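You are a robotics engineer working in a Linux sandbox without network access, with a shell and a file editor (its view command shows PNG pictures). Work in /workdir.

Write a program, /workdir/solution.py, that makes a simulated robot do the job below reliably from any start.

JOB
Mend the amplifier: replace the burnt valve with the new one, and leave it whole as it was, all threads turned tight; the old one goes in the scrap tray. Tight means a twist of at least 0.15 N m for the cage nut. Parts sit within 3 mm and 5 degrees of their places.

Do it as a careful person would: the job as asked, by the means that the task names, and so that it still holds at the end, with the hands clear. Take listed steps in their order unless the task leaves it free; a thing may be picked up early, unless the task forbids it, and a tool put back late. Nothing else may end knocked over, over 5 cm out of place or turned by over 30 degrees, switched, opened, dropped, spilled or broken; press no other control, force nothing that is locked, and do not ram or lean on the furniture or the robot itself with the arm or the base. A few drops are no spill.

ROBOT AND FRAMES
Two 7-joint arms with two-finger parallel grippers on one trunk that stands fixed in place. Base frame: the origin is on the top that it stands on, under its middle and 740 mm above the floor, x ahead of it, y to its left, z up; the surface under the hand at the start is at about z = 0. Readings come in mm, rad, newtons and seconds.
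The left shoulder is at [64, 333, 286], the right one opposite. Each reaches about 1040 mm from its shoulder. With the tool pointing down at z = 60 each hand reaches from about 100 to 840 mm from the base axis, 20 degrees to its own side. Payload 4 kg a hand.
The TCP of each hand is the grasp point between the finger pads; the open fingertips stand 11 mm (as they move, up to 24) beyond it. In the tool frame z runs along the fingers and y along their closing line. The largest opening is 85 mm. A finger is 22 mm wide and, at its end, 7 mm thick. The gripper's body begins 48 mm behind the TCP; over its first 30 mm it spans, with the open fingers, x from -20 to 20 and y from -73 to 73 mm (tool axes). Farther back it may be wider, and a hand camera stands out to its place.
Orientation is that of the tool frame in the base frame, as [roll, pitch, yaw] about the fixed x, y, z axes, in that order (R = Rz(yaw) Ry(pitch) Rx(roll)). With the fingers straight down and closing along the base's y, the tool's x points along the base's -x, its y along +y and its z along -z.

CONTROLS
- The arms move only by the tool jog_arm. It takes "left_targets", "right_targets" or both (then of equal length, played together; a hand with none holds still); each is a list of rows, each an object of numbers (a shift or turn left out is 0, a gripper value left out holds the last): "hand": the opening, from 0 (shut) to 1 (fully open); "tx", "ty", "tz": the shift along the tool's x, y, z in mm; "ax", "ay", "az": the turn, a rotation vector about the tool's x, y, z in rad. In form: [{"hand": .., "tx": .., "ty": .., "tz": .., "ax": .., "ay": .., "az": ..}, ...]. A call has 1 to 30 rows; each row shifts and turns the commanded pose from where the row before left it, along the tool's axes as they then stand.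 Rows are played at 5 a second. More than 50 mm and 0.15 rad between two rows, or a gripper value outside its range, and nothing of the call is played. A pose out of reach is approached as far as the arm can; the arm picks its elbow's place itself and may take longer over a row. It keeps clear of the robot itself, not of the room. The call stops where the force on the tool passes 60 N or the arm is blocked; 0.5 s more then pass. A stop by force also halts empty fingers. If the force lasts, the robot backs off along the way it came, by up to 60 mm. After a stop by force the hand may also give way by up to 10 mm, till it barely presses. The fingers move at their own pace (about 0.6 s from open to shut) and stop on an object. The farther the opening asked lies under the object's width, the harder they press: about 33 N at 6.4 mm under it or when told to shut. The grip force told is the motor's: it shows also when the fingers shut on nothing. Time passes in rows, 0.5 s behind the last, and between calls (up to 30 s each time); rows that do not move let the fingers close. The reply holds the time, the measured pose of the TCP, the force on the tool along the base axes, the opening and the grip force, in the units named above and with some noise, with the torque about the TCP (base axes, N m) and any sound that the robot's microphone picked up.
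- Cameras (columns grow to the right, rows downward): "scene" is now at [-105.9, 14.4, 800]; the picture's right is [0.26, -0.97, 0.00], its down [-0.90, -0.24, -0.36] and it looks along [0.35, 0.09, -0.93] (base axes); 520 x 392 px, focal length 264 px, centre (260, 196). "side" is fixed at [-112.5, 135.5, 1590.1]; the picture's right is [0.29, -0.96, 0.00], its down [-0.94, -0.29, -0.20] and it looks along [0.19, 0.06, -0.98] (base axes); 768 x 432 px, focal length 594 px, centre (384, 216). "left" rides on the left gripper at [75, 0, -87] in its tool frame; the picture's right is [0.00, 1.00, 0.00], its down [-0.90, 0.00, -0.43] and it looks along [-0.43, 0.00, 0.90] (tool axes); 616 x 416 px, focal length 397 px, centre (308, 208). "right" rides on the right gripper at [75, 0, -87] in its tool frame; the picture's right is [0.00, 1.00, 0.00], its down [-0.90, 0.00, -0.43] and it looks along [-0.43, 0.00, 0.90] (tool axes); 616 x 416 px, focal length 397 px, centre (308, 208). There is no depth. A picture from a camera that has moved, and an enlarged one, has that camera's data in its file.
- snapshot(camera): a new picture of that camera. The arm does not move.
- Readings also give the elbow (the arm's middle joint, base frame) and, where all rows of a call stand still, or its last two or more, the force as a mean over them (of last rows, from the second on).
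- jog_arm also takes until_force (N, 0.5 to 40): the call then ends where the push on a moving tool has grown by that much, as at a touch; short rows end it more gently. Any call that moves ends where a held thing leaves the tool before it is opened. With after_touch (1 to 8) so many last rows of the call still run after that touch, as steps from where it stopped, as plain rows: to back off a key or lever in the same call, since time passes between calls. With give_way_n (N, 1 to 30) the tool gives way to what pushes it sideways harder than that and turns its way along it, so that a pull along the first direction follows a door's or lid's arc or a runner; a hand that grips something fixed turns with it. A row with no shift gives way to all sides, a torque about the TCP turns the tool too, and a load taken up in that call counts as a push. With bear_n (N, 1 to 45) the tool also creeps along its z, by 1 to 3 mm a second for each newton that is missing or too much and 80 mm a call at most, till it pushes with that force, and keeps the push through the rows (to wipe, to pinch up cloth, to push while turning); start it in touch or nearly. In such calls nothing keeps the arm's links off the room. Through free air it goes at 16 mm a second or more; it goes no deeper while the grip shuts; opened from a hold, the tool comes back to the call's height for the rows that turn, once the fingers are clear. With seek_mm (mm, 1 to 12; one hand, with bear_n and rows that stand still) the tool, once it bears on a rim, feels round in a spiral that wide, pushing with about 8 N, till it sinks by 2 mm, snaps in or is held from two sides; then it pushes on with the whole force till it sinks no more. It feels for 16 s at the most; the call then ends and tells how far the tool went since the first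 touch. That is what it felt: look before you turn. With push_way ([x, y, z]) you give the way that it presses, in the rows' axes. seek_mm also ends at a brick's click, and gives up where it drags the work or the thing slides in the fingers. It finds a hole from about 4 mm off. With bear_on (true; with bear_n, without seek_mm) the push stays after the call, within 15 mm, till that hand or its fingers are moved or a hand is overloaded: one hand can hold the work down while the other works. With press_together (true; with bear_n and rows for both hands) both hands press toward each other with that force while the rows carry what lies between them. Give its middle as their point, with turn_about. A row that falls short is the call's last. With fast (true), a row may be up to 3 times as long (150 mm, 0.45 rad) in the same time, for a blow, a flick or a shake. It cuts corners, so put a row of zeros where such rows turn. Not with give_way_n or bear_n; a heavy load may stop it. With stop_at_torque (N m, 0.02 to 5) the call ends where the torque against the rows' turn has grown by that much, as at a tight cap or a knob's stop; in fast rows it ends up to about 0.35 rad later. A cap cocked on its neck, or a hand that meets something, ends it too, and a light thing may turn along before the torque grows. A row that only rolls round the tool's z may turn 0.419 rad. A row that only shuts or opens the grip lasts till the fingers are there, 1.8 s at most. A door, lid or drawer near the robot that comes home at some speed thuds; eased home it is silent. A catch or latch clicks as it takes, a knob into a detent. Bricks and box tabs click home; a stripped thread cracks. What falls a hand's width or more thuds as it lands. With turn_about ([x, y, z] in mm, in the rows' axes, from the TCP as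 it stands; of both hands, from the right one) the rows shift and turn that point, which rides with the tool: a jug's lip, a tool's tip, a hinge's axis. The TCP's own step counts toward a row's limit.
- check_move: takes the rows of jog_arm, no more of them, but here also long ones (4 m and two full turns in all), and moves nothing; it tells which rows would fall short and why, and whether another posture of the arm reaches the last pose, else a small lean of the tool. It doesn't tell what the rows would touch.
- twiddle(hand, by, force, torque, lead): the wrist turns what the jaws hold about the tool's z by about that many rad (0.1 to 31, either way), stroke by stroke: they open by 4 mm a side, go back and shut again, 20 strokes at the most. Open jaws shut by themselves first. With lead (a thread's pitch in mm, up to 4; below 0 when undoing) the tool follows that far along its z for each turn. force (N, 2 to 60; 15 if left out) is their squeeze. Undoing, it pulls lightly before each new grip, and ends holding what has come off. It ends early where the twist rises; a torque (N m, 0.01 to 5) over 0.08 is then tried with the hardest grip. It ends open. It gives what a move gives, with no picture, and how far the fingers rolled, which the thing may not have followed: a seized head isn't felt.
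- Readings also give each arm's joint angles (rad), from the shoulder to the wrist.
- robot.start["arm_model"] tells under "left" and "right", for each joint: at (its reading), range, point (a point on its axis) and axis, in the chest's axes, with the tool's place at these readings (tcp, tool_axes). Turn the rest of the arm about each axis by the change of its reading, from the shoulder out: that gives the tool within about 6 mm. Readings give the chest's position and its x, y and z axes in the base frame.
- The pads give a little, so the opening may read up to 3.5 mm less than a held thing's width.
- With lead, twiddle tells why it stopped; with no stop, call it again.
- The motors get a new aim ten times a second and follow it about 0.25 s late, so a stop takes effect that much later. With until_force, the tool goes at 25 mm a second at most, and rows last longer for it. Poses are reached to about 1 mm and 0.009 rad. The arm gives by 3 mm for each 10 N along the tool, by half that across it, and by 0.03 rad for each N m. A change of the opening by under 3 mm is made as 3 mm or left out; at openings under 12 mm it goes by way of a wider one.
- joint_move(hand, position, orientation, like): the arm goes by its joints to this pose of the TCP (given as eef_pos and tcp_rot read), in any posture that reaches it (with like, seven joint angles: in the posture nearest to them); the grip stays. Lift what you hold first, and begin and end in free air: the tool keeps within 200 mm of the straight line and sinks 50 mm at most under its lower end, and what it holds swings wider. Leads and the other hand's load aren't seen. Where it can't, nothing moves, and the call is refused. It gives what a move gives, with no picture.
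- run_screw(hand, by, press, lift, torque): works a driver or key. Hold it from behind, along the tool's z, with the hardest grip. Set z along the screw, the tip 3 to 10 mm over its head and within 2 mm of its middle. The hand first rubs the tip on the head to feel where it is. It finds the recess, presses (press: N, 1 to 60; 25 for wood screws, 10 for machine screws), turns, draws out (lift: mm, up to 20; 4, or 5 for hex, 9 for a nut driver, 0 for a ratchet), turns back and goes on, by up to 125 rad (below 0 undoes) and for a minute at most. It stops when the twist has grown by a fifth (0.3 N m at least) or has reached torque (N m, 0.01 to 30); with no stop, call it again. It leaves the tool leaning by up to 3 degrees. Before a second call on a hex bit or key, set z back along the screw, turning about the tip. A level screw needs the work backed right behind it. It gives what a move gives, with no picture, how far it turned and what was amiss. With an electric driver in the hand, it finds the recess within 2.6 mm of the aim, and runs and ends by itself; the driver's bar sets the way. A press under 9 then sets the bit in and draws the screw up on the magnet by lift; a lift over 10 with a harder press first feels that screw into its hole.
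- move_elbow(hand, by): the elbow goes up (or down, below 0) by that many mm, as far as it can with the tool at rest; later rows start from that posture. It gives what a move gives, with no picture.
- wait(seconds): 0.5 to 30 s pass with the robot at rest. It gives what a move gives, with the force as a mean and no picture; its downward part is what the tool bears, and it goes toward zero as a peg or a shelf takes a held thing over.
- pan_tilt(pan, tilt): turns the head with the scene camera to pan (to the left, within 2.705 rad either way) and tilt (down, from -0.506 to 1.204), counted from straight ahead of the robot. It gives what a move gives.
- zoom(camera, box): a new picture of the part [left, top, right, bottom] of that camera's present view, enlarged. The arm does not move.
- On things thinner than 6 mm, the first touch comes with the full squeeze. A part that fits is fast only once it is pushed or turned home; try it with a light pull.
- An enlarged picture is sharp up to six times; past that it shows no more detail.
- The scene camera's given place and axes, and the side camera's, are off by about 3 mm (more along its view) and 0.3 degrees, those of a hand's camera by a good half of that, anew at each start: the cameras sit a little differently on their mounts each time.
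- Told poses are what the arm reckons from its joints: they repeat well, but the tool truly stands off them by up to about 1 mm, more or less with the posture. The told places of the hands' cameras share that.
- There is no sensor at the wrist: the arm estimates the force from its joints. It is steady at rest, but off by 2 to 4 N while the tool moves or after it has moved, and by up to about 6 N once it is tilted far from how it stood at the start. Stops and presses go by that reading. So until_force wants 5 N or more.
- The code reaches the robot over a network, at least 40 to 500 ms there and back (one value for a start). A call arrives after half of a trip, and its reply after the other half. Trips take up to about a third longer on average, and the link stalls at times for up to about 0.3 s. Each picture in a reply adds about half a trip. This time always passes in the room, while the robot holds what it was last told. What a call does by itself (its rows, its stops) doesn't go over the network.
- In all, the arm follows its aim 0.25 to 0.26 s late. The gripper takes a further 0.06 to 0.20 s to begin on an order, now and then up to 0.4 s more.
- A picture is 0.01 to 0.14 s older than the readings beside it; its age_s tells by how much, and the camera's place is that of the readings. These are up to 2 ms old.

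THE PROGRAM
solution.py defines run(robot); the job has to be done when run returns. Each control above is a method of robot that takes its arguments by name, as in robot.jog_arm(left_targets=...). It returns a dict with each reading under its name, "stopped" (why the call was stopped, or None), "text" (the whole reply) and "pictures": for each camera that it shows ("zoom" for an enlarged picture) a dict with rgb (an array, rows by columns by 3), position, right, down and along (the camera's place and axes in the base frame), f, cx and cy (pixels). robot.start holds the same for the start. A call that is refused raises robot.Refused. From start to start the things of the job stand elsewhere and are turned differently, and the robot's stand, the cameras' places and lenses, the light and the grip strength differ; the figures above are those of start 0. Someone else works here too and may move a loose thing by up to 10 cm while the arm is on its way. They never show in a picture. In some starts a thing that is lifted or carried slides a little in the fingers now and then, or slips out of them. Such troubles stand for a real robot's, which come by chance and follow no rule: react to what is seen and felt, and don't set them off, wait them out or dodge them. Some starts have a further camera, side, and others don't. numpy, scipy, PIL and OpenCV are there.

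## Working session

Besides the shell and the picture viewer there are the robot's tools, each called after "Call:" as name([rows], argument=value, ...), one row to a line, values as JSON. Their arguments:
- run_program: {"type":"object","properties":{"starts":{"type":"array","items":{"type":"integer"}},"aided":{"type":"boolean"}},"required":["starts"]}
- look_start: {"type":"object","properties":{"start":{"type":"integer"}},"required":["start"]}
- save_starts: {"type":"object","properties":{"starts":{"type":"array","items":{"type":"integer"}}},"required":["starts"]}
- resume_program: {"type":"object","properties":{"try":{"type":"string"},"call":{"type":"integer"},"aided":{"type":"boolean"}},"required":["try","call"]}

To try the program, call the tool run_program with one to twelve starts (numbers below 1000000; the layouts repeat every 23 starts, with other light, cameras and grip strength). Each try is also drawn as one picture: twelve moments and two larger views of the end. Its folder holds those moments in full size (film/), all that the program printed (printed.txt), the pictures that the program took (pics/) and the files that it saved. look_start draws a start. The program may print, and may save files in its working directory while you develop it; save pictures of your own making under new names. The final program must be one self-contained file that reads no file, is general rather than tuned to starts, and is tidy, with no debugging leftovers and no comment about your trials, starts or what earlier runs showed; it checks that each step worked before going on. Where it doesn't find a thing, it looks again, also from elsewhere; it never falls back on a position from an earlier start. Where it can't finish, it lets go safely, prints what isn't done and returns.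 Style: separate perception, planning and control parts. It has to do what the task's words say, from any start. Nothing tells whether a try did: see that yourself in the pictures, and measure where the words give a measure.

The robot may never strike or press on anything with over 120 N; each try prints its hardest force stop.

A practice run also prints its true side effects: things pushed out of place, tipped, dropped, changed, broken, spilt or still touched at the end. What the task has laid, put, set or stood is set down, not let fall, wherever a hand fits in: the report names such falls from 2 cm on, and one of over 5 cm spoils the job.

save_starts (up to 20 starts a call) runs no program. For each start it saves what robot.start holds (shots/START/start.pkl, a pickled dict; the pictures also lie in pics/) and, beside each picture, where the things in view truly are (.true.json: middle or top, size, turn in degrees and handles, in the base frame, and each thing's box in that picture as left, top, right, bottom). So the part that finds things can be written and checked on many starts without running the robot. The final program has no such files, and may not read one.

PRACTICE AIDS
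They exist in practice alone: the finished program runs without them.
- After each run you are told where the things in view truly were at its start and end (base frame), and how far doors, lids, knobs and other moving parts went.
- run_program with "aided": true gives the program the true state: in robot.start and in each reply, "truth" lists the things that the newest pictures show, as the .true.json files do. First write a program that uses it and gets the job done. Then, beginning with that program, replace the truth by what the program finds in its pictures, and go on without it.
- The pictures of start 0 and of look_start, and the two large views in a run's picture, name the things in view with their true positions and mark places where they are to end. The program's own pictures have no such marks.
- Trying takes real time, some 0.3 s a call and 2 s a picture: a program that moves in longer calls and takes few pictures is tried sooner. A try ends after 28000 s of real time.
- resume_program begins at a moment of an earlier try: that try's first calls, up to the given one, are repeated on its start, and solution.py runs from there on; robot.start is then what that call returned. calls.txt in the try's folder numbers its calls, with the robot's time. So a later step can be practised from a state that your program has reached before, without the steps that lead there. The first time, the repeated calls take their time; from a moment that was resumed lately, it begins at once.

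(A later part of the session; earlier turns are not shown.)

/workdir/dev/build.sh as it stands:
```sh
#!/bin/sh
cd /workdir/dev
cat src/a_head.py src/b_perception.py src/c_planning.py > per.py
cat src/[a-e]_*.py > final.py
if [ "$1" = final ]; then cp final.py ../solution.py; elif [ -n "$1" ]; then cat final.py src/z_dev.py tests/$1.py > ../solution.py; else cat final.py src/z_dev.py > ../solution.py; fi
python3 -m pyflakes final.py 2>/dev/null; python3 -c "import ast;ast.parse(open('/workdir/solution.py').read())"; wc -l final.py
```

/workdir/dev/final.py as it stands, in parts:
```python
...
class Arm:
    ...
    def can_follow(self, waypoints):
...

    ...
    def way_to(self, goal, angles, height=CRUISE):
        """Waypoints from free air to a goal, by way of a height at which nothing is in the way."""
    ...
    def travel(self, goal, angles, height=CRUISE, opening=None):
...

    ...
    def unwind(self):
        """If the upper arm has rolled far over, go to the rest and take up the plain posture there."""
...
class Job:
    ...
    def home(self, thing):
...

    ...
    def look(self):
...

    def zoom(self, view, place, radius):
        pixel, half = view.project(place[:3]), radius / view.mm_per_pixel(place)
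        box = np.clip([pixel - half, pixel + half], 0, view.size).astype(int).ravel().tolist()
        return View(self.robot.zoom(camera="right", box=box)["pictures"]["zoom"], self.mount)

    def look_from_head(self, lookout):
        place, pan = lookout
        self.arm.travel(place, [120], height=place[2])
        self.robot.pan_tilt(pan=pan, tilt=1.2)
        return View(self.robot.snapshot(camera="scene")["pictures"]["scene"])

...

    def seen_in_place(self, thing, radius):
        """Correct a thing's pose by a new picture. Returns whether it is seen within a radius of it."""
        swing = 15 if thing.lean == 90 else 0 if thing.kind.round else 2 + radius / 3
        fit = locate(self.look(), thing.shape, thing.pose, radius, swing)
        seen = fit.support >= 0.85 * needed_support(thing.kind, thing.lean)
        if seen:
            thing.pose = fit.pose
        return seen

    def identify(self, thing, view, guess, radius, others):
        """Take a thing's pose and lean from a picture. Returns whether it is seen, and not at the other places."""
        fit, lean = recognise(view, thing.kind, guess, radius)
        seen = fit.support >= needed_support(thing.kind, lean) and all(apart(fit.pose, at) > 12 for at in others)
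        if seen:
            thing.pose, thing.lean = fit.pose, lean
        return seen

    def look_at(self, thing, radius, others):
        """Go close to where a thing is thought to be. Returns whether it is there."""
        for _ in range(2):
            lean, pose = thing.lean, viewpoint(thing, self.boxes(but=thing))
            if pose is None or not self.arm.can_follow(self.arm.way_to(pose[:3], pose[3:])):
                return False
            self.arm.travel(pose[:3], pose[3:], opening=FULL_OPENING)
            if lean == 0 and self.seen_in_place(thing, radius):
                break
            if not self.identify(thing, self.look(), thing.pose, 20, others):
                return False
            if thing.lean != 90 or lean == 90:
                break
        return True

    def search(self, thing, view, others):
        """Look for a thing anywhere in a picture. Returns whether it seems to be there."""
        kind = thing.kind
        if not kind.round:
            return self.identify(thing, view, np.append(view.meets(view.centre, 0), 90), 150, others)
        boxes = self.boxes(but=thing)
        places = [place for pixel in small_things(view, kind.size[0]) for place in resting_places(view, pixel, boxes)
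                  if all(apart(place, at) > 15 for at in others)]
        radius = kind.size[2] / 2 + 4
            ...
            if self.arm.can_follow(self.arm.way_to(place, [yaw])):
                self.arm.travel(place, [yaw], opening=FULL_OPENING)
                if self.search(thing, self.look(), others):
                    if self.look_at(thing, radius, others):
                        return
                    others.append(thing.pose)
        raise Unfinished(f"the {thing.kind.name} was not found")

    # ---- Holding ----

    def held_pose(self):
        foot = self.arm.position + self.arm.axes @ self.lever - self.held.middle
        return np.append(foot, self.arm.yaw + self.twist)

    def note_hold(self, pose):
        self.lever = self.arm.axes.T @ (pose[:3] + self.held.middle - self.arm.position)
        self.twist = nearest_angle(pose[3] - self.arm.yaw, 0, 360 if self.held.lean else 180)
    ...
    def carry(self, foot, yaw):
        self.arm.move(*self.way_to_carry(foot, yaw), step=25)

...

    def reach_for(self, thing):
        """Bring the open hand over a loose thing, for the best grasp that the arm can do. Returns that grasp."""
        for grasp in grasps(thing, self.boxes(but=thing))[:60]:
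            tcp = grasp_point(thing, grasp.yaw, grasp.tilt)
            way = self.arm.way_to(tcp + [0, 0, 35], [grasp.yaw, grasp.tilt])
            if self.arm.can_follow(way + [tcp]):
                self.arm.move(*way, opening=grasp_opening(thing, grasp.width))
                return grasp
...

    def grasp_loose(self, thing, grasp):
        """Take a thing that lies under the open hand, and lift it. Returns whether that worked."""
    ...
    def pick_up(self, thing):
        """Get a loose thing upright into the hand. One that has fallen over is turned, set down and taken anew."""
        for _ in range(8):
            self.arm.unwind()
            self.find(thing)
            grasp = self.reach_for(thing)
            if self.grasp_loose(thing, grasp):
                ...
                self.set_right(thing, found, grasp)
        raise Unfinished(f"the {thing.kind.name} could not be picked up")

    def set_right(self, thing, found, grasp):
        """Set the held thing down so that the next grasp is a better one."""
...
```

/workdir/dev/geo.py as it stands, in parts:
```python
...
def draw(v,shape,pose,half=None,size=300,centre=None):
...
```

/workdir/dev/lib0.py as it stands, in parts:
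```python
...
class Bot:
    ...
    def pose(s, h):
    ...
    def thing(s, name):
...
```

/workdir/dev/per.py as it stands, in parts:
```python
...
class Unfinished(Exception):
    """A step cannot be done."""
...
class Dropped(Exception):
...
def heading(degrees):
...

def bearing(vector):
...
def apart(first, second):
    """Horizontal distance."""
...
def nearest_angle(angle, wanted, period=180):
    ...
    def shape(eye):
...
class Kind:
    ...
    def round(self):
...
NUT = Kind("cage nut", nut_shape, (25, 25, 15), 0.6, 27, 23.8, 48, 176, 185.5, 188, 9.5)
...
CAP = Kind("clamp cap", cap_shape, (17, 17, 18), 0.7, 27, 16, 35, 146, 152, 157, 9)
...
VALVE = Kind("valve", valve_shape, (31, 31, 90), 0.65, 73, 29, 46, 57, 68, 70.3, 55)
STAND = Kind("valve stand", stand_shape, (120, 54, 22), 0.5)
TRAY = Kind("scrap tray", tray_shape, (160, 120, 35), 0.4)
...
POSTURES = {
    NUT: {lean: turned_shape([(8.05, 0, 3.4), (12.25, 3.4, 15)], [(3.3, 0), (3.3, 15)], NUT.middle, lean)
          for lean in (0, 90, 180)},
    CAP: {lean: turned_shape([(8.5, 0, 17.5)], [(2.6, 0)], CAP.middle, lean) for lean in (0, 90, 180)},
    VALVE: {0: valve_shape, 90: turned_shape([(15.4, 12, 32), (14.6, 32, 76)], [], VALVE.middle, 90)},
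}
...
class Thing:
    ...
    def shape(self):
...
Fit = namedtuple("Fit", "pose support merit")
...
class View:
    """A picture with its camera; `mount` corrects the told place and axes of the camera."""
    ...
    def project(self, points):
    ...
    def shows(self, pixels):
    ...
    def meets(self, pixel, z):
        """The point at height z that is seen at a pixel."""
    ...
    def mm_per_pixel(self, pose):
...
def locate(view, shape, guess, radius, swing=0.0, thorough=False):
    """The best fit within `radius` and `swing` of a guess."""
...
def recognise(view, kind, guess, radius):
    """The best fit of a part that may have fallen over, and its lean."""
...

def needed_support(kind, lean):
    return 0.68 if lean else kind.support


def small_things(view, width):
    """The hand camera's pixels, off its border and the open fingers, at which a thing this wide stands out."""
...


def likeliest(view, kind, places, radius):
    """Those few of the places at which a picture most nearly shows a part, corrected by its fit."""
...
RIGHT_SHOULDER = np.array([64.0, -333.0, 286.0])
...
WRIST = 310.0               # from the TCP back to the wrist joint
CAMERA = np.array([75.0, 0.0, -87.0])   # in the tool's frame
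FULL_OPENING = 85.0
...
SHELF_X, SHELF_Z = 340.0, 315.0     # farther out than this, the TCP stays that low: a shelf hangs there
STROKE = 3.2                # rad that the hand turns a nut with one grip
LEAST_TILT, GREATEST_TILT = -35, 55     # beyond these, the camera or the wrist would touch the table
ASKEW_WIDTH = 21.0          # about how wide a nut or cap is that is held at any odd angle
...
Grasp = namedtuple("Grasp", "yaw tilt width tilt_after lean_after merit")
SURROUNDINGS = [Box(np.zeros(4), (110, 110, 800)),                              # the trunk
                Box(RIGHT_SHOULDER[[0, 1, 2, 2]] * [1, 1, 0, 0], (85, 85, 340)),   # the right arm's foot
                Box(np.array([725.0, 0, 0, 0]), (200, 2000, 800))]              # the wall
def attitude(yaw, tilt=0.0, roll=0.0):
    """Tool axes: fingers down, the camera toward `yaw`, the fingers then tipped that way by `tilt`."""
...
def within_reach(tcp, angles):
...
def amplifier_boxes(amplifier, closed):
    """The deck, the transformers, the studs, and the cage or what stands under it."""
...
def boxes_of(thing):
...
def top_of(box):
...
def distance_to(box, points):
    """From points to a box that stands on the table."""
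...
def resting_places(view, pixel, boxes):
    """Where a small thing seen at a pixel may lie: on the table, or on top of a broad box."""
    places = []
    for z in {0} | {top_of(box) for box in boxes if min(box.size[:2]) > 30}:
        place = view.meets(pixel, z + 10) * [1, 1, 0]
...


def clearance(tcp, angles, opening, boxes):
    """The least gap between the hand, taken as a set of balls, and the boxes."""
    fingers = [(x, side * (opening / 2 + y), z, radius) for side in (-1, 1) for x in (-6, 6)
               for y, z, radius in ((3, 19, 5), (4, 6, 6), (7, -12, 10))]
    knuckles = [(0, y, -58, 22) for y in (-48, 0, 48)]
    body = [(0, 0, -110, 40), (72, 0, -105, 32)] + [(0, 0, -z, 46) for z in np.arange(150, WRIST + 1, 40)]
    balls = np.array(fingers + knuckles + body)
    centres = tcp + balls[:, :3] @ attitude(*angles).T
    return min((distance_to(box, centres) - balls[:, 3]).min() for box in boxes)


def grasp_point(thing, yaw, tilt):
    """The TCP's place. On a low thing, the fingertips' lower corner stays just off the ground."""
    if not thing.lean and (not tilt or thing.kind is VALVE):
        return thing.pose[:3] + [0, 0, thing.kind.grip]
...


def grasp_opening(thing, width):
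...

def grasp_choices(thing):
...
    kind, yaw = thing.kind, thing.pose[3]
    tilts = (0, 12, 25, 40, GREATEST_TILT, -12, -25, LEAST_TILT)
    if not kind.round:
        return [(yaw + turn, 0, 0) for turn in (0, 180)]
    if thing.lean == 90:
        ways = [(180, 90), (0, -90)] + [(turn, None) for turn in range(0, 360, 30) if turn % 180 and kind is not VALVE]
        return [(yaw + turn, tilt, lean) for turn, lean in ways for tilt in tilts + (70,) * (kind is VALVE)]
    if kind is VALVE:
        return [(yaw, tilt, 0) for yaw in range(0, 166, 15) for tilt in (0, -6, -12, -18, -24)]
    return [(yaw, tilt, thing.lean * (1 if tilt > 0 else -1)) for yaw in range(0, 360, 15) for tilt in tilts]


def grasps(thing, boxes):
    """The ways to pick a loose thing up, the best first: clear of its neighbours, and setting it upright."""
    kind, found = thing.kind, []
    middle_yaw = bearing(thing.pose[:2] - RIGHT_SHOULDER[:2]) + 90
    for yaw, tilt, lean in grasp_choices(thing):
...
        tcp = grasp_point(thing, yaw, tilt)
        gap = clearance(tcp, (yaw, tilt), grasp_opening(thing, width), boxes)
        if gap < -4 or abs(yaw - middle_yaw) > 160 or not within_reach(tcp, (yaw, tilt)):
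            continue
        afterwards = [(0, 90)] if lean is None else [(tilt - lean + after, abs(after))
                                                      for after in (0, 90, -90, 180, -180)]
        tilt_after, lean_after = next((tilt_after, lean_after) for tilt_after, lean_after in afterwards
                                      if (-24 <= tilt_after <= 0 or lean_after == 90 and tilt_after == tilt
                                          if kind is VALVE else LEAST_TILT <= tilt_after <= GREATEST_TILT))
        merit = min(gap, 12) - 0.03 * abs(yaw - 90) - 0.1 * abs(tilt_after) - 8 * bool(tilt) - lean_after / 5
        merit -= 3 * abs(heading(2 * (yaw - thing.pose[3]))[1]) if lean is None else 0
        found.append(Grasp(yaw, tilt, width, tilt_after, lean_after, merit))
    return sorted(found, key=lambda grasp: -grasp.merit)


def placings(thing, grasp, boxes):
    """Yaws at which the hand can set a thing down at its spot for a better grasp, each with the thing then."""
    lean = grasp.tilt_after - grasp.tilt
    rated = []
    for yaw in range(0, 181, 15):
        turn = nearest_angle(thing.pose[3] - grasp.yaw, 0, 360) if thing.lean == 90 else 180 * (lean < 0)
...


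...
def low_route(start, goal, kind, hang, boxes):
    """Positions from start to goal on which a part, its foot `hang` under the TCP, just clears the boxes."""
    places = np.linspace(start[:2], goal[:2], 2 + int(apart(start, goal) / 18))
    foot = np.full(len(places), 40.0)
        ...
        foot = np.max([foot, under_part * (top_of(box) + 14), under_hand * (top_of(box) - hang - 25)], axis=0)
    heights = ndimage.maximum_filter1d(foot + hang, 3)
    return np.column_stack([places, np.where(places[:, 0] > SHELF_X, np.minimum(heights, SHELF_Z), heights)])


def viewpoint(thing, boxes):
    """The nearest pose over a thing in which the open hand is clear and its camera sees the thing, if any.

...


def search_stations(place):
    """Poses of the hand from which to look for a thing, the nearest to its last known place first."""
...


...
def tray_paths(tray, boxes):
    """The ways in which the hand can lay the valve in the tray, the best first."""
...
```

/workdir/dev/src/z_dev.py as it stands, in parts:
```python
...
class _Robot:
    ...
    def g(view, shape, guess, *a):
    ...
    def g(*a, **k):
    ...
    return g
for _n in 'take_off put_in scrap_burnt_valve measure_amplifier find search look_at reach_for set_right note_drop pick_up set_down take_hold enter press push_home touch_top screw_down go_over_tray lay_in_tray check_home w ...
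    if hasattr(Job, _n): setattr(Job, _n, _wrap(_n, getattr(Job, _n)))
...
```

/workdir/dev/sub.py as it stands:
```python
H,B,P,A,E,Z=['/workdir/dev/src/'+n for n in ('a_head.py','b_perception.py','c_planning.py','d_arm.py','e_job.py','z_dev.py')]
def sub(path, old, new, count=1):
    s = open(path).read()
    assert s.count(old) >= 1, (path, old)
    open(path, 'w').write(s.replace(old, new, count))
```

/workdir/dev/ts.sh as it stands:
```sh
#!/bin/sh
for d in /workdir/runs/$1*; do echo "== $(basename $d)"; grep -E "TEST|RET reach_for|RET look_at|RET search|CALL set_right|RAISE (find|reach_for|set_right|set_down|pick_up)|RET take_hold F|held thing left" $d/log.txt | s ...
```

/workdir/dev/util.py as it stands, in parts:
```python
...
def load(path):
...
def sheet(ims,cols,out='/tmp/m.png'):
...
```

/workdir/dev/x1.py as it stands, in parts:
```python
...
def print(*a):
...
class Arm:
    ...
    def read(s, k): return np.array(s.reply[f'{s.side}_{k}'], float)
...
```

Call:
run_program(starts=[7], aided=true)

```text
start 7: the program ran to its end; ended at 30 s after 13 calls; force stops 0; side effects: none; picture: runs/035_start7/film.png
truly, at the start (base frame, mm): amplifier chassis middle [181.0, 73.0, 94.0], turned -92.0 degrees; valve cage middle [138.0, 75.0, 128.0], turned -92.0 degrees; good valve middle [139.0, 103.0, 102.0], turned -92.0 degrees; new valve middle [208.0, -220.0, 55.0], turned 165.0 degrees; cage nut middle [141.0, 171.0, 184.0], turned -92.0 degrees; cage nut middle [135.0, -21.0, 184.0], turned -92.0 degrees; burnt valve middle [137.0, 47.0, 102.0], turned -92.0 degrees; scrap tray top [30.0, -180.0, 2.0], turned -93.0 degrees; amplifier leaflet middle [414.0, 362.0, 133.0], turned -93.0 degrees
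truly, at the end (base frame, mm): amplifier chassis middle [181.0, 73.0, 94.0], turned -92.0 degrees; valve cage middle [138.0, 75.0, 128.0], turned -92.0 degrees; good valve middle [139.0, 103.0, 102.0], turned -92.0 degrees; new valve middle [208.0, -220.0, 55.0], turned 165.0 degrees; cage nut middle [141.0, 171.0, 184.0], turned -92.0 degrees; cage nut middle [135.0, -21.0, 184.0], turned -92.0 degrees; burnt valve middle [137.0, 47.0, 102.0], turned -92.0 degrees; scrap tray top [30.0, -180.0, 2.0], turned -93.0 degrees; amplifier leaflet middle [414.0, 362.0, 133.0], turned -93.0 degrees
```

```bash
cd /workdir/dev && sed -i 's/034_start7/035_start7/; s/((2,1),(4,0))/((3,1),(5,0))/' t27.py && python3 t27.py
```

```text
[ 570.5     0.95 -102.7 ]
[   0.99 -571.11  -99.94]
```

View /tmp/m.png

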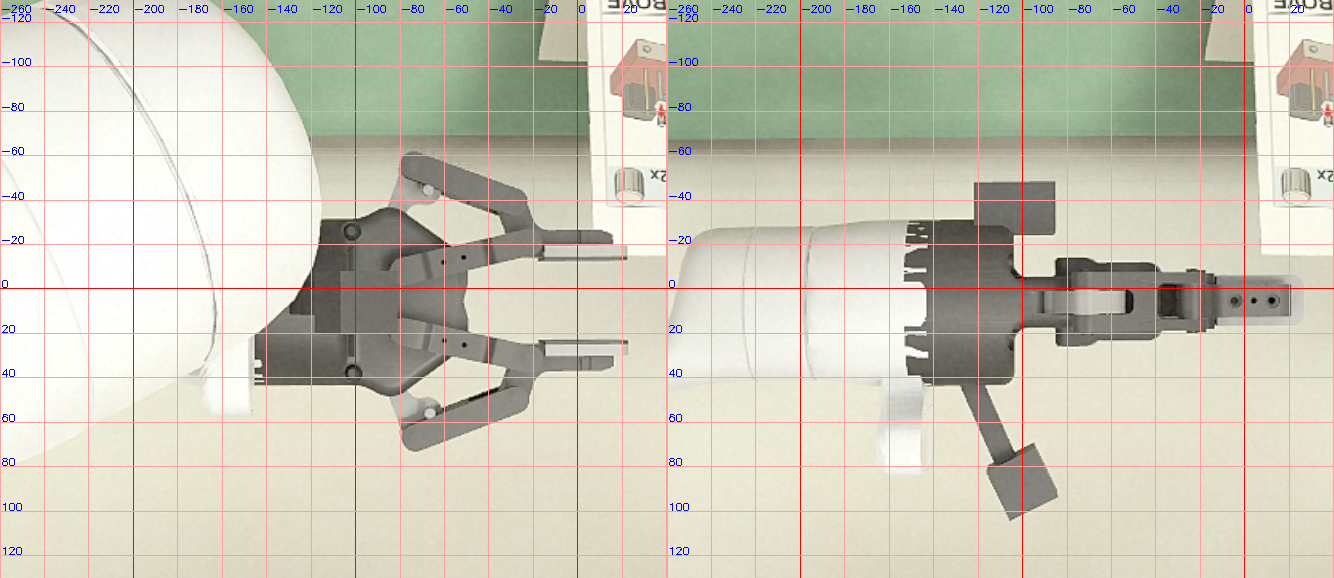

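```bash
cd /workdir/dev && cat > t28.py <<'EOF'
from geo import *
import sys
ims=[]
for run,X in (('032_start3',[269,11,12.]),('032_start6',[368,31,12.])):
    X=np.array(X); n=0
    for f in sorted(glob.glob(f'../runs/{run}/s*.png')):
        p=load(f)
        if p['position'][2]>700: continue
        v=View(p,np.array(p['mount']))
        if not any(t['name']=='cage nut' and np.linalg.norm(np.array(t['centre'])-X)<3 for t in p['truth']): continue
        u=v.project(X); m=v.mm_per_pixel(X)
        if not v.shows(u): continue
        fit,l=recognise(v,NUT,np.array([X[0],X[1],0,0.]),11)
        px=small_things(v,25) if m>0.6 else np.array([u]); d=np.linalg.norm(px-u,axis=1).min()*m
        print(f[8:],np.round(p['tcp']),u,'%.2f'%m,fit.pose,'%.2f'%fit.support,l,'blob off %.0f'%d)
        if n<5: ims.append(draw(v,POSTURES[NUT][l],fit.pose,half=45/m,size=260,centre=u)); n+=1
    ims+=[np.zeros((260,260,3),np.uint8)]*(5-n)
sheet(ims,5)
EOF
python3 t28.py
```

```text
032_start3/s017.png [346. -89. 118.] [145.67 298.72] 0.62 [271.33   7.79  -0.    55.7 ] 0.60 90 blob off 49
032_start3/s018.png [347. -64. 290.] [213.04  24.59] 0.85 [267.01  21.57  -0.    89.24] 0.69 90 blob off 3
032_start3/s022.png [347. -64. 290.] [263.7  138.86] 0.15 [269.95  13.72   0.    50.05] 0.62 90 blob off 0
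032_start3/s023.png [372. -88. 290.] [178.38 176.41] 0.99 [278.15   6.15  -0.    58.64] 0.62 90 blob off 3
032_start3/s027.png [372. -88. 290.] [298.37 235.79] 0.23 [270.22  12.8   -0.    49.03] 0.59 90 blob off 0
032_start3/s038.png [191.  51. 301.] [385.18 150.07] 0.99 [264.54  17.54   0.   217.36] 0.63 90 blob off 0
032_start3/s039.png [191.  51. 301.] [306.18 240.94] 0.22 [264.66  17.18  -0.   218.37] 0.52 90 blob off 0
032_start3/s042.png [191.  51. 301.] [323.35 254.93] 0.26 [271.97  14.29  -0.    37.8 ] 0.54 90 blob off 0
032_start3/s043.png [450. 108. 301.] [133.84 204.46] 1.05 [259.77  17.89   0.   129.68] 0.63 90 blob off 8
032_start3/s044.png [450. 108. 301.] [372.81 228.25] 0.23 [261.34  16.46   0.   130.61] 0.55 90 blob off 0
032_start3/s045.png [450. 108. 301.] [355.26 227.29] 0.26 [261.42  16.44   0.   130.47] 0.52 90 blob off 0
032_start3/s051.png [203. 250. 302.] [362.12 308.78] 1.21 [271.93   5.27   0.     1.04] 0.72 90 blob off 26
032_start6/s047.png [322. -97. 118.] [576.78  60.79] 0.46 [369.07  31.07  -0.    38.05] 0.81 90 blob off 0
032_start6/s053.png [347. -97. 290.] [173.84  33.36] 0.84 [367.98  31.82   0.    32.44] 0.90 90 blob off 2
032_start6/s054.png [347. -97. 290.] [295.58 161.39] 0.18 [367.53  30.96   0.   213.15] 0.56 90 blob off 0
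032_start6/s064.png [190.  50. 300.] [493.19 129.49] 0.95 [359.41  24.64  -0.    56.48] 0.58 90 blob off 20
032_start6/s068.png [450. 110. 301.] [226.25 186.75] 1.02 [369.09  30.99  -0.    36.6 ] 0.81 90 blob off 12
032_start6/s074.png [199. 249. 302.] [450.89 296.61] 1.17 [379.96  39.79   0.   214.23] 0.35 90 blob off 58
032_start6/s078.png [323. -96. 289.] [449.07 133.65] 0.93 [370.74  31.69  -0.    35.07] 0.79 90 blob off 15
```

View /tmp/m.png

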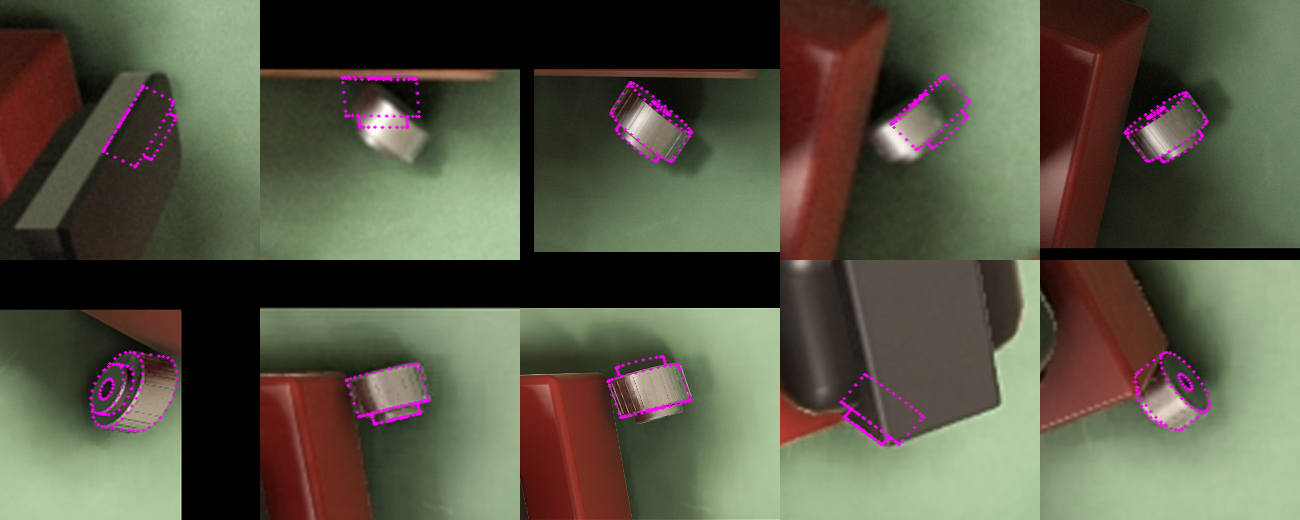

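```bash
cd /workdir/dev && cat > t29.py <<'EOF'
from geo import *
import per, sys
from multiprocessing import Pool
def rescale(p,k):
    q=dict(p); q['rgb']=cv2.resize(p['rgb'],None,fx=k,fy=k,interpolation=cv2.INTER_AREA); kx=q['rgb'].shape[1]/p['rgb'].shape[1]
    q['f']=p['f']*kx; q['cx']=p['cx']*kx; q['cy']=p['cy']*q['rgb'].shape[0]/p['rgb'].shape[0]; return q
def build(name='cage nut',runs='03[12]'):
    pos=[];neg=[];seen={}
    for f in sorted(glob.glob(f'../runs/{runs}_start*/s*.png')):
        p=load(f)
        if p['position'][2]>700 or p['width']<60: continue
        v=View(p,np.array(p['mount'])); hit=False
        for t in p['truth']:
            if t['name']!=name or t['centre'][2]>40: continue
            X=np.array(t['centre']); u=v.project(X); m=v.mm_per_pixel(X)
            if not v.shows(u): continue
            hit=True
            if not (v.shows(u+16/m) and v.shows(u-16/m)) or m>0.62: continue
            a,d=(u-v.centre)/v.focal
            if abs(a)>0.25 and d>0.05: continue
            key=(f.split('/')[2],tuple(X),round(m,1)); seen[key]=seen.get(key,0)+1
            if seen[key]>1: continue
            pos.append((f,rescale(p,m/0.38) if m<0.36 else p,t))
        if not hit and p['f']>900:
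            X=v.meets(v.size/2,10); m=v.mm_per_pixel(X); neg.append((f,rescale(p,m/0.38) if m<0.36 else p,X))
    return pos,neg
def ev(a):
    f,p,t=a; v=View(p,np.array(p['mount']))
    if isinstance(t,dict):
        X=np.array(t['centre']); z=22. if X[2]>25 else 0.
        fit,l=recognise(v,KIND,np.array([X[0]+3,X[1]-2,z,0.]),12)
        good=l==round(t['tilt']/90)*90 and apart(fit.pose,X)<4.5 and (l!=90 or abs(nearest_angle(fit.pose[3]-t['yaw']-90,0))<15)
        return f[8:],good,fit.support,l,t['tilt']
    fit,l=recognise(v,KIND,np.array([*t[:2],0,0.]),12); return f[8:],None,fit.support,l,0
KIND=NUT
if __name__=='__main__':
    import os
    if not os.path.exists('/tmp/set.pkl'): pickle.dump(build(),open('/tmp/set.pkl','wb'))
    pos,neg=pickle.load(open('/tmp/set.pkl','rb'))
    R=Pool(2).map(ev,pos+neg[::2])
    for L in (0,90,180): print(L,np.sort([r[2] for r in R if r[1] and r[3]==L])[:14],sum(1 for r in R if r[1] and r[3]==L))
    print('bad',[(r[0][4:],round(r[2],2),r[3],r[4]) for r in R if r[1] is not None and not r[1]])
    print('neg',np.sort([r[2] for r in R if r[1] is None])[::-1][:14],sum(r[1] is None for r in R))
EOF
rm -f /tmp/set.pkl; time python3 t29.py
```

```text
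0 [0.43 0.51 0.66 0.67 0.75 0.81 0.87 0.89 0.89 0.89 0.89 0.89 0.89 0.89] 54
90 [0.66 0.67 0.68 0.72 0.78 0.79 0.8  0.81 0.82 0.83 0.86 0.87 0.89 0.9 ] 17
180 [0.86 0.93 0.94 0.95 0.96 0.96] 6
bad [('start2/s057.png', np.float64(0.44), 90, 30), ('start3/s042.png', np.float64(0.53), 90, 90)]
neg [0.99 0.81 0.66 0.64 0.62 0.61 0.61 0.6  0.58 0.58 0.58 0.58 0.57 0.56] 43
real	0m46.031s
user	1m21.233s
sys	0m0.725s
```

```bash
cd /workdir/dev && python3 - <<'EOF'
from sub import *
def between(path, a, b, new):
    s=open(path).read(); i=s.index(a); j=s.index(b, i); open(path,'w').write(s[:i]+new+s[j:])
open('sub.py','a').write('''def between(path, a, b, new):
    s=open(path).read(); i=s.index(a); j=s.index(b, i); open(path,'w').write(s[:i]+new+s[j:])
''')
sub(P,'LEAST_TILT, GREATEST_TILT = -35, 55     # beyond these, the camera or the wrist would touch the table',
      'LEAST_TILT, GREATEST_TILT = -45, 65     # beyond these, the hand would touch the table')
between(P,'def clearance(','def grasp_point','''def clearance(tcp, angles, opening, boxes):
    """The least gap between the hand, taken as a set of balls, and the boxes."""
    half = opening / 2
    finger = [(x, half + y, z, radius) for x in (-6, 6) for y, z, radius in ((3, 19, 5), (6, 7, 7), (6, -10, 8))]
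    linkage = [(0, half + 12, -30, 14), (0, half / 2 + 36, -50, 14), (0, 59, -72, 14), (0, 20, -60, 20),
               (0, 22, -88, 21), (18, 18, -116, 14), (-18, 18, -116, 14), (62, 34, -156, 19)]
    body = [(-42, 0, -97, 17), (-42, 0, -112, 17), (81, 0, -100, 21), (58, 0, -115, 12), (62, 0, -156, 19)]
    wrist = [(0, 0, -z, 38 if z < 250 else 50) for z in np.arange(135, WRIST + 1, 25)]
    balls = np.vstack([np.multiply(finger + linkage, [1, side, 1, 1]) for side in (-1, 1)] + [body, wrist])
    centres = tcp + balls[:, :3] @ attitude(*angles).T
    return min((distance_to(box, centres) - balls[:, 3]).min() for box in boxes)


''')
between(P,'def grasp_choices','def placings','''def grasp_choices(thing):
    """Yaws and tilts of the hand, each with the thing's lean away from that yaw (None if held askew)."""
    kind, yaw = thing.kind, thing.pose[3]
    tilts = (0, 12, 30, 45, 60, -12, -30, LEAST_TILT)
    if not kind.round:
        return [(nearest_angle(yaw, 90), 0, 0)]
    if kind is VALVE and thing.lean:
        return [(yaw, 0, -90), (yaw + 180, 0, 90), (yaw + 180, GREATEST_TILT, 90)]
    if kind is VALVE:
        return [(yaw, tilt, 0) for yaw in range(0, 166, 15) for tilt in (0, -6, -12, -18, -24)]
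    if thing.lean == 90:
        return [(yaw + turn, tilt, {0: -90, 180: 90}.get(turn)) for turn in range(0, 360, 30) for tilt in tilts]
    return [(yaw, tilt, thing.lean * (1 if tilt > 0 else -1)) for yaw in range(0, 360, 15) for tilt in tilts]


def turning(kind, tilt, lean):
    """The hand's tilt at which a thing gripped in this way is most nearly upright, and its lean then."""
    greatest = 0 if kind is VALVE else GREATEST_TILT
    options = [(0, 90)] if lean is None else [(tilt - lean + after, abs(after)) for after in (0, 90, -90, 180, -180)]
    return next(option for option in options if LEAST_TILT <= option[0] <= greatest)


def grasps(thing, boxes, failed=()):
    """The ways to pick a loose thing up, the best first: clear of its neighbours, and setting it upright."""
    kind, found = thing.kind, []
    middle_yaw = bearing(thing.pose[:2] - RIGHT_SHOULDER[:2]) + 90
    for yaw, tilt, lean in grasp_choices(thing):
        yaw, width = nearest_angle(yaw, middle_yaw, 360), ASKEW_WIDTH if lean is None else kind.width
        tcp = grasp_point(thing, yaw, tilt)
        gap = clearance(tcp, (yaw, tilt), grasp_opening(thing, width), boxes)
        if gap < -3 or abs(yaw - middle_yaw) > 165 or not within_reach(tcp, (yaw, tilt)):
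            continue
        tilt_after, lean_after = turning(kind, tilt, lean)
        merit = (min(gap, 12) + 5 * min(gap - 4, 0) - 0.03 * abs(yaw - 90) - 0.1 * abs(tilt_after)
                 - 5 * bool(tilt) - lean_after / 5 - 3 * (lean is None) * abs(heading(2 * (yaw - thing.pose[3]))[1])
                 - 15 * sum(abs(yaw - other.yaw) < 25 and abs(tilt - other.tilt) < 15 for other in failed))
        found.append(Grasp(yaw, tilt, width, tilt_after, lean_after, merit))
    return sorted(found, key=lambda grasp: -grasp.merit)


''')
sub(P,'''    for z in {0} | {top_of(box) for box in boxes if min(box.size[:2]) > 30}:''','''    for z in {0} | {top_of(box) for box in boxes if min(box.size[:2]) > 40 and top_of(box) < view.eye[2] - 80}:''')
sub(P,'2 + int(apart(start, goal) / 18))','2 + int(apart(start, goal) / 30))')
sub(P,'''    heights = ndimage.maximum_filter1d(foot + hang, 3)
''','''    spacings = np.linalg.norm(places[:, None] - places, axis=-1)
    heights = hang + (foot - 1.5 * np.maximum(spacings - 31, 0)).max(1)
''')
between(P,'def viewpoint(','def search_stations','''def viewpoints(thing, boxes):
    """Poses close over a thing in which the open hand is clear and its camera sees the thing, the best first.

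    A lying part is looked at along its axis, which shows its ends.
    """
    along = nearest_angle(thing.pose[3], 90)
    yaws = [along] if not thing.kind.round else [along, along + 180] * (thing.lean == 90) + [90, 20, 160, 250]
    rated = []
    for rank, yaw in enumerate(yaws):
        for rise in range(90, int(SHELF_Z - thing.pose[2] - thing.kind.grip), 40):
            tcp = thing.pose[:3] + [0, 0, thing.kind.grip + rise]
            sight = np.linspace(thing.pose[:3] + [0, 0, 20], tcp + attitude(yaw) @ CAMERA, 16)
            if (within_reach(tcp, [yaw]) and clearance(tcp, [yaw], FULL_OPENING, boxes) > 12
                    and all(distance_to(box, sight).min() > 0 for box in boxes)):
                rated.append((rise + 25 * rank, np.append(tcp, yaw)))
                break
    return [pose for _, pose in sorted(rated, key=lambda entry: entry[0])]


''')
between(B,'def needed_support','def small_things','')
between(E,'    def zoom(','    def look_from_head','''    def zoom(self, view, place):
        pixel, half = view.project(place[:3]), 80 / view.mm_per_pixel(place)
        corner = np.clip(pixel - half, 0, np.maximum(view.size - 2 * half, 0))
        box = np.minimum([corner, corner + 2 * half], view.size).astype(int).ravel().tolist()
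        return View(self.robot.zoom(camera="right", box=box)["pictures"]["zoom"], self.mount)

''')
between(E,'    def seen_in_place','    # ---- Holding','''    def seen_in_place(self, thing, radius):
        """Correct a thing's pose by a new picture. Returns whether it is seen within a radius of it."""
        swing = 15 if thing.lean == 90 else 0 if thing.kind.round else 2 + radius / 3
        fit = locate(self.look(), thing.shape, thing.pose, radius, swing)
        seen = fit.support >= 0.85 * thing.kind.support
        if seen:
            thing.pose = fit.pose
        return seen

    def go_to_look(self, poses):
        """Take the open hand to each of the poses that it can reach, in turn."""
        for *place, yaw in poses:
            if self.arm.can_follow(self.arm.way_to(place, [yaw])):
                self.arm.travel(place, [yaw], opening=FULL_OPENING)
                yield True

    def is_credible(self, thing, fit):
        """Whether a fit is a good one, and not that of another part."""
        others = [part.pose if part in self.loose else self.home(part) for part in self.parts
                  if part is not thing and part.kind.round]
        return fit.support >= thing.kind.support and all(apart(fit.pose, other) > 12 for other in others)

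    def identify(self, thing):
        """Look at a thing from close by, from several sides if need be, and take its pose and lean."""
        boxes = self.boxes(but=thing)
        for _ in self.go_to_look(viewpoints(thing, boxes)[:3]):
            view, guesses = self.look(), []
            if thing.kind in (NUT, CAP):
                guesses = resting_places(view, view.project(thing.pose[:3] + [0, 0, 10]), boxes)
            fit, lean = max((recognise(view, thing.kind, guess, 20) for guess in guesses or [thing.pose]),
                            key=lambda option: option[0].merit)
            if self.is_credible(thing, fit):
                thing.pose, thing.lean = fit.pose, lean
                return True
        return False

    def sightings(self, thing):
        """The fits and leans with which a new picture seems to show a thing, the surest first."""
        kind, view, boxes = thing.kind, self.look(), self.boxes(but=thing)
        if kind.round:
            radius = kind.size[2] / 2 + 4
            places = [place for pixel in small_things(view, kind.size[0])
                      for place in resting_places(view, pixel, boxes) if self.is_credible(thing, Fit(place, 1, 0))]
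            options = [recognise(self.zoom(view, place), kind, place, radius)
                       for place in likeliest(view, kind, places, radius)]
        else:
            options = [recognise(view, kind, np.append(view.meets(view.centre, 0), 90), 150)]
        return sorted((option for option in options if self.is_credible(thing, option[0])),
                      key=lambda option: -option[0].support)[:2]

    def find(self, thing, radius=12):
        """Look for a loose thing where it was last, and then all over the table."""
        if thing.lean == 0 and any(self.go_to_look(viewpoints(thing, self.boxes(but=thing)))):
            if self.seen_in_place(thing, radius):
                return
        elif self.identify(thing) and (thing.lean != 90 or self.identify(thing)):
            return
        for _ in self.go_to_look(search_stations(thing.pose)):
            for fit, thing.lean in self.sightings(thing):
                thing.pose = fit.pose
                if self.identify(thing):
                    return
            self.arm.unwind()
        raise Unfinished(f"the {thing.kind.name} was not found")

''')
sub(E,'step=25)','step=40)')
sub(E,'def reach_for(self, thing):','def reach_for(self, thing, failed):')
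sub(E,'grasps(thing, self.boxes(but=thing))[:60]','grasps(thing, self.boxes(but=thing), failed)[:60]')
between(E,'''        for _ in range(8):
            self.arm.unwind()
            self.find(thing)''','''        raise Unfinished(f"the {thing.kind.name} could not be picked up")''','''        failed = []
        for _ in range(10):
            self.arm.unwind()
            self.find(thing)
            grasp = self.reach_for(thing, failed)
            if not self.grasp_loose(thing, grasp):
                failed.append(grasp)
                thing.lean = thing.lean or None
                continue
            found = replace(thing)
            thing.lean, self.slant = grasp.lean_after, grasp.tilt_after
            if not thing.lean and (thing.kind is VALVE or not self.slant):
                return
            self.set_right(thing, found, grasp)
            failed.clear()
''')
sub(Z,'find search look_at reach_for','find sightings identify reach_for')
sub('ts.sh','RET look_at|RET search','RET identify|RET sightings')
sub('ts.sh','s/look_at True/L/; s/look_at False/l/; s/search True/S/; s/search False/s/;','s/identify True/L/; s/identify False/l/; s/sightings \\(\\)/s/; s/sightings.*/S/;')
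EOF
./build.sh drop; python3 t23.py; python3 t23.py 1; sed -n '/def tray_paths/,/^def probing/p' src/c_planning.py | head -5; cat > t30.py <<'EOF'
from util import *
from per import *
L=pickle.load(open('layouts.pkl','rb'))
for s,T in sorted(L.items()):
    if not all(k in T for k in ('valve cage','valve stand','new valve','scrap tray')): continue
    P=lambda n,z=0: np.array([*T[n]['centre'][:2],z,nearest_angle(T[n]['yaw'],90)])
    amp=P('valve cage'); base=SURROUNDINGS+amplifier_boxes(amp,False)+boxes_of(Thing(STAND,P('valve stand')))
    v=Thing(VALVE,P('new valve',10)); g=grasps(v,base+boxes_of(Thing(TRAY,P('scrap tray'))))
    tp=tray_paths(P('scrap tray'),base+boxes_of(v))
    print(s,np.array(g[0]) if g else None,len(g),'| view',viewpoints(v,SURROUNDINGS+amplifier_boxes(amp,True))[0],'| tray',len(tp),tp[0][-1,3] if tp else None, '%.0f'%clearance(tp[0][-1,:3]+[0,0,8],tp[0][-1,3:],46,base+boxes_of(v)) if tp else '')
EOF
python3 t30.py
```

```text
1592 final.py
19 [0.71 0.87 0.96 0.97 0.73 0.88 0.96 0.96]
19 [0.77 0.97 0.99 0.98 0.76 0.97 1.   0.97]
def tray_paths(tray, boxes):
    """The ways in which the hand can lay the valve in the tray, the best first."""
    rated = []
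    for yaw in range(100, 226, 5):
        for along in (0, -12, 12, -24, 24):
0 [75.    0.   29.    0.    0.   11.55] 43 | view [175. -76. 173.  90.] | tray 46 165.0 28
1 [90.  0. 29.  0.  0. 12.] 60 | view [244. -89. 173.  90.] | tray 66 160.0 44
2 [90.  0. 29.  0.  0. 12.] 60 | view [313. -66. 173.  90.] | tray 88 160.0 48
3 [90.  0. 29.  0.  0. 12.] 60 | view [317. -95. 173.  90.] | tray 86 150.0 25
4 [60.   0.  29.   0.   0.  11.1] 48 | view [208. -51. 173.  90.] | tray 65 160.0 35
5 [90.  0. 29.  0.  0. 12.] 58 | view [260. -56. 173.  90.] | tray 71 165.0 29
6 [90.  0. 29.  0.  0. 12.] 54 | view [271. -79. 173.  90.] | tray 62 160.0 34
7 [ 90.  -12.   29.  -12.    0.    5.8] 24 | view [ 208. -220.  173.   90.] | tray 59 190.0 27
8 [90.  0. 29.  0.  0. 12.] 55 | view [ 249. -175.  173.   90.] | tray 75 150.0 27
9 [90.  0. 29.  0.  0. 12.] 60 | view [338. -61. 173.  90.] | tray 74 160.0 47
10 [90.  0. 29.  0.  0. 12.] 60 | view [ 280. -125.  173.   90.] | tray 60 135.0 25
11 [90.  0. 29.  0.  0. 12.] 60 | view [266. -85. 173.  90.] | tray 69 160.0 44
12 [90.    0.   29.    0.    0.   11.55] 49 | view [ 189. -135.  173.   90.] | tray 31 170.0 17
13 [90.  0. 29.  0.  0. 12.] 57 | view [ 212. -121.  173.   90.] | tray 57 160.0 26
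14 [90.  0. 29.  0.  0. 12.] 60 | view [344. -45. 173.  90.] | tray 102 160.0 46
15 [90.  0. 29.  0.  0. 12.] 57 | view [ 265. -171.  173.   90.] | tray 68 160.0 29
16 [75.    0.   29.    0.    0.   11.55] 60 | view [337.  -5. 173.  90.] | tray 63 165.0 30
17 [90.  0. 29.  0.  0. 12.] 60 | view [263. -95. 173.  90.] | tray 82 160.0 28
21 [90.  0. 29.  0.  0. 12.] 54 | view [ 179. -135.  173.   90.] | tray 10 220.0 2
```

Call:
run_program(starts=[0,2,3,6,7,8], aided=true)

```text
start 0: the program ran to its end; ended at 614 s after 308 calls; force stops 0; side effects: none; picture: runs/036_start0/film.png
truly, at the start (base frame, mm): amplifier chassis middle [186.0, 109.0, 94.0], turned -88.0 degrees; valve cage middle [143.0, 107.0, 128.0], turned -88.0 degrees; new valve middle [175.0, -76.0, 55.0], turned -180.0 degrees; cage nut middle [139.0, 203.0, 184.0], turned -88.0 degrees; cage nut middle [146.0, 11.0, 184.0], turned -88.0 degrees; scrap tray top [30.0, -151.0, 2.0], turned -95.0 degrees
truly, at the end (base frame, mm): amplifier chassis middle [186.0, 109.0, 94.0], turned -88.0 degrees; valve cage middle [143.0, 107.0, 128.0], turned -88.0 degrees; new valve middle [175.0, -76.0, 55.0], turned -180.0 degrees; cage nut middle [139.0, 203.0, 184.0], turned -88.0 degrees; cage nut middle [475.0, -250.0, 8.0], turned -36.0 degrees; scrap tray top [30.0, -151.0, 2.0], turned -95.0 degrees; valve stand middle [175.0, -106.0, 11.0], turned -90.0 degrees; amplifier leaflet middle [426.0, 497.0, 133.0], turned -105.0 degrees; scrap tray middle [30.0, -151.0, 18.0], turned -95.0 degrees
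ok 1
ok 2
ok 3
ok 4

start 2: the program crashed; ended at 486 s after 268 calls; force stops 0; side effects: none; picture: runs/036_start2/film.png
truly, at the start (base frame, mm): amplifier chassis middle [229.0, 157.0, 94.0], turned -97.0 degrees; valve cage middle [186.0, 162.0, 128.0], turned -97.0 degrees; new valve middle [313.0, -66.0, 55.0], turned 156.0 degrees; cage nut middle [197.0, 257.0, 184.0], turned -97.0 degrees; cage nut middle [175.0, 67.0, 184.0], turned -97.0 degrees; scrap tray top [137.0, -133.0, 2.0], turned -67.0 degrees; valve stand middle [301.0, -93.0, 11.0], turned -114.0 degrees
truly, at the end (base frame, mm): 
ok 1
Traceback (most recent call last):
  File "solution.py", line 1671, in run
    try: _run(_Robot(robot))
         ~~~~^^^^^^^^^^^^^^^
  File "solution.py", line 1701, in _test
    try: job.pick_up(thing); _let_fall(job, thing, rng, k); job.take_off(thing)
                             ~~~~~~~~~^^^^^^^^^^^^^^^^^^^^
  File "solution.py", line 1687, in _let_fall
    arm.travel([*place, foot + hang + 10], [90, tilt], height=max(CRUISE, 212 + hang))
    ~~~~~~~~~~^^^^^^^^^^^^^^^^^^^^^^^^^^^^^^^^^^^^^^^^^^^^^^^^^^^^^^^^^^^^^^^^^^^^^^^^
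  File "solution.py", line 923, in travel
    self.move(*self.way_to(goal, angles, height), opening=opening)
    ~~~~~~~~~^^^^^^^^^^^^^^^^^^^^^^^^^^^^^^^^^^^^^^^^^^^^^^^^^^^^^
  File "solution.py", line 902, in move
    self.jog(rows[first:first + 30])
    ~~~~~~~~^^^^^^^^^^^^^^^^^^^^^^^^
  File "solution.py", line 866, in jog
    raise Dropped
<run_path>.Dropped

start 3: the program crashed; ended at 212 s after 83 calls; force stops 0; side effects: none; picture: runs/036_start3/film.png
truly, at the start (base frame, mm): amplifier chassis middle [219.0, 158.0, 94.0], turned -91.0 degrees; valve cage middle [176.0, 158.0, 128.0], turned -91.0 degrees; good valve middle [176.0, 186.0, 102.0], turned -91.0 degrees; new valve middle [317.0, -95.0, 55.0], turned -150.0 degrees; cage nut middle [177.0, 254.0, 184.0], turned -91.0 degrees; cage nut middle [174.0, 62.0, 184.0], turned -91.0 degrees; burnt valve middle [175.0, 130.0, 102.0], turned -91.0 degrees; scrap tray top [154.0, -98.0, 2.0], turned -108.0 degrees
truly, at the end (base frame, mm): amplifier chassis middle [219.0, 158.0, 94.0], turned -91.0 degrees; valve cage middle [176.0, 158.0, 128.0], turned -91.0 degrees; good valve middle [176.0, 186.0, 102.0], turned -91.0 degrees; new valve middle [317.0, -95.0, 55.0], turned -150.0 degrees; cage nut middle [177.0, 254.0, 184.0], turned -91.0 degrees; cage nut middle [430.0, -195.0, 8.0], turned 19.0 degrees; burnt valve middle [175.0, 130.0, 102.0], turned -91.0 degrees; scrap tray top [154.0, -98.0, 2.0], turned -108.0 degrees; valve stand middle [332.0, -121.0, 11.0], turned -60.0 degrees; scrap tray middle [154.0, -98.0, 18.0], turned -108.0 degrees
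Traceback (most recent call last):
  File "solution.py", line 1671, in run
    try: _run(_Robot(robot))
         ~~~~^^^^^^^^^^^^^^^
  File "solution.py", line 1701, in _test
    try: job.pick_up(thing); _let_fall(job, thing, rng, k); job.take_off(thing)
                             ~~~~~~~~~^^^^^^^^^^^^^^^^^^^^
  File "solution.py", line 1687, in _let_fall
    arm.travel([*place, foot + hang + 10], [90, tilt], height=max(CRUISE, 212 + hang))
    ~~~~~~~~~~^^^^^^^^^^^^^^^^^^^^^^^^^^^^^^^^^^^^^^^^^^^^^^^^^^^^^^^^^^^^^^^^^^^^^^^^
  File "solution.py", line 923, in travel
    self.move(*self.way_to(goal, angles, height), opening=opening)
    ~~~~~~~~~^^^^^^^^^^^^^^^^^^^^^^^^^^^^^^^^^^^^^^^^^^^^^^^^^^^^^
  File "solution.py", line 902, in move
    self.jog(rows[first:first + 30])
    ~~~~~~~~^^^^^^^^^^^^^^^^^^^^^^^^
  File "solution.py", line 866, in jog
    raise Dropped
<run_path>.Dropped

start 6: the program ran to its end; ended at 512 s after 280 calls; force stops 0; side effects: none; picture: runs/036_start6/film.png
truly, at the start (base frame, mm): amplifier chassis middle [236.0, 134.0, 94.0], turned -68.0 degrees; valve cage middle [196.0, 118.0, 128.0], turned -68.0 degrees; new valve middle [271.0, -79.0, 55.0], turned 152.0 degrees; cage nut middle [160.0, 207.0, 184.0], turned -68.0 degrees; cage nut middle [232.0, 29.0, 184.0], turned -68.0 degrees; scrap tray top [64.0, -166.0, 2.0], turned -59.0 degrees; amplifier leaflet middle [465.0, 556.0, 133.0], turned -77.0 degrees; valve stand middle [257.0, -105.0, 11.0], turned -118.0 degrees
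truly, at the end (base frame, mm): amplifier chassis middle [236.0, 134.0, 94.0], turned -68.0 degrees; valve cage middle [196.0, 118.0, 128.0], turned -68.0 degrees; new valve middle [271.0, -78.0, 56.0], turned 161.0 degrees; cage nut middle [160.0, 207.0, 184.0], turned -68.0 degrees; cage nut middle [239.0, -45.0, 12.0], turned 115.0 degrees; scrap tray top [64.0, -166.0, 2.0], turned -59.0 degrees; valve stand middle [257.0, -105.0, 11.0], turned -119.0 degrees; scrap tray middle [64.0, -166.0, 18.0], turned -59.0 degrees; amplifier leaflet middle [465.0, 556.0, 133.0], turned -77.0 degrees
ok 1
ok 2
ok 3
ok 4

start 7: the program ran to its end; ended at 455 s after 181 calls; force stops 0; side effects: none; picture: runs/036_start7/film.png
truly, at the start (base frame, mm): amplifier chassis middle [181.0, 73.0, 94.0], turned -92.0 degrees; valve cage middle [138.0, 75.0, 128.0], turned -92.0 degrees; good valve middle [139.0, 103.0, 102.0], turned -92.0 degrees; new valve middle [208.0, -220.0, 55.0], turned 165.0 degrees; cage nut middle [141.0, 171.0, 184.0], turned -92.0 degrees; cage nut middle [135.0, -21.0, 184.0], turned -92.0 degrees; burnt valve middle [137.0, 47.0, 102.0], turned -92.0 degrees; scrap tray top [30.0, -180.0, 2.0], turned -93.0 degrees; amplifier leaflet middle [414.0, 362.0, 133.0], turned -93.0 degrees
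truly, at the end (base frame, mm): amplifier chassis middle [181.0, 73.0, 94.0], turned -92.0 degrees; valve cage middle [138.0, 75.0, 128.0], turned -92.0 degrees; good valve middle [139.0, 103.0, 102.0], turned -92.0 degrees; new valve middle [208.0, -220.0, 55.0], turned 165.0 degrees; cage nut middle [141.0, 171.0, 184.0], turned -92.0 degrees; cage nut middle [178.0, -86.0, 8.0], turned 104.0 degrees; burnt valve middle [137.0, 47.0, 102.0], turned -92.0 degrees; scrap tray top [30.0, -180.0, 2.0], turned -93.0 degrees; valve stand middle [200.0, -249.0, 11.0], turned -105.0 degrees; scrap tray middle [30.0, -180.0, 18.0], turned -93.0 degrees; amplifier leaflet middle [414.0, 362.0, 133.0], turned -93.0 degrees
ok 1
FAILED 2 the cage nut lies where the hand cannot get at it [([141.0, 171.0, 184.0], 0), ([178.0, -86.0, 8.0], 180)]

start 8: the program ran to its end; ended at 572 s after 347 calls; force stops 0; side effects: none; picture: runs/036_start8/film.png
truly, at the start (base frame, mm): amplifier chassis middle [182.0, 115.0, 94.0], turned -98.0 degrees; valve cage middle [139.0, 121.0, 128.0], turned -98.0 degrees; new valve middle [249.0, -175.0, 55.0], turned -175.0 degrees; cage nut middle [152.0, 217.0, 184.0], turned -98.0 degrees; cage nut middle [126.0, 26.0, 184.0], turned -98.0 degrees; scrap tray top [75.0, -175.0, 2.0], turned -98.0 degrees
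truly, at the end (base frame, mm): 
ok 1
FAILED 2 the cage nut could not be picked up []
```

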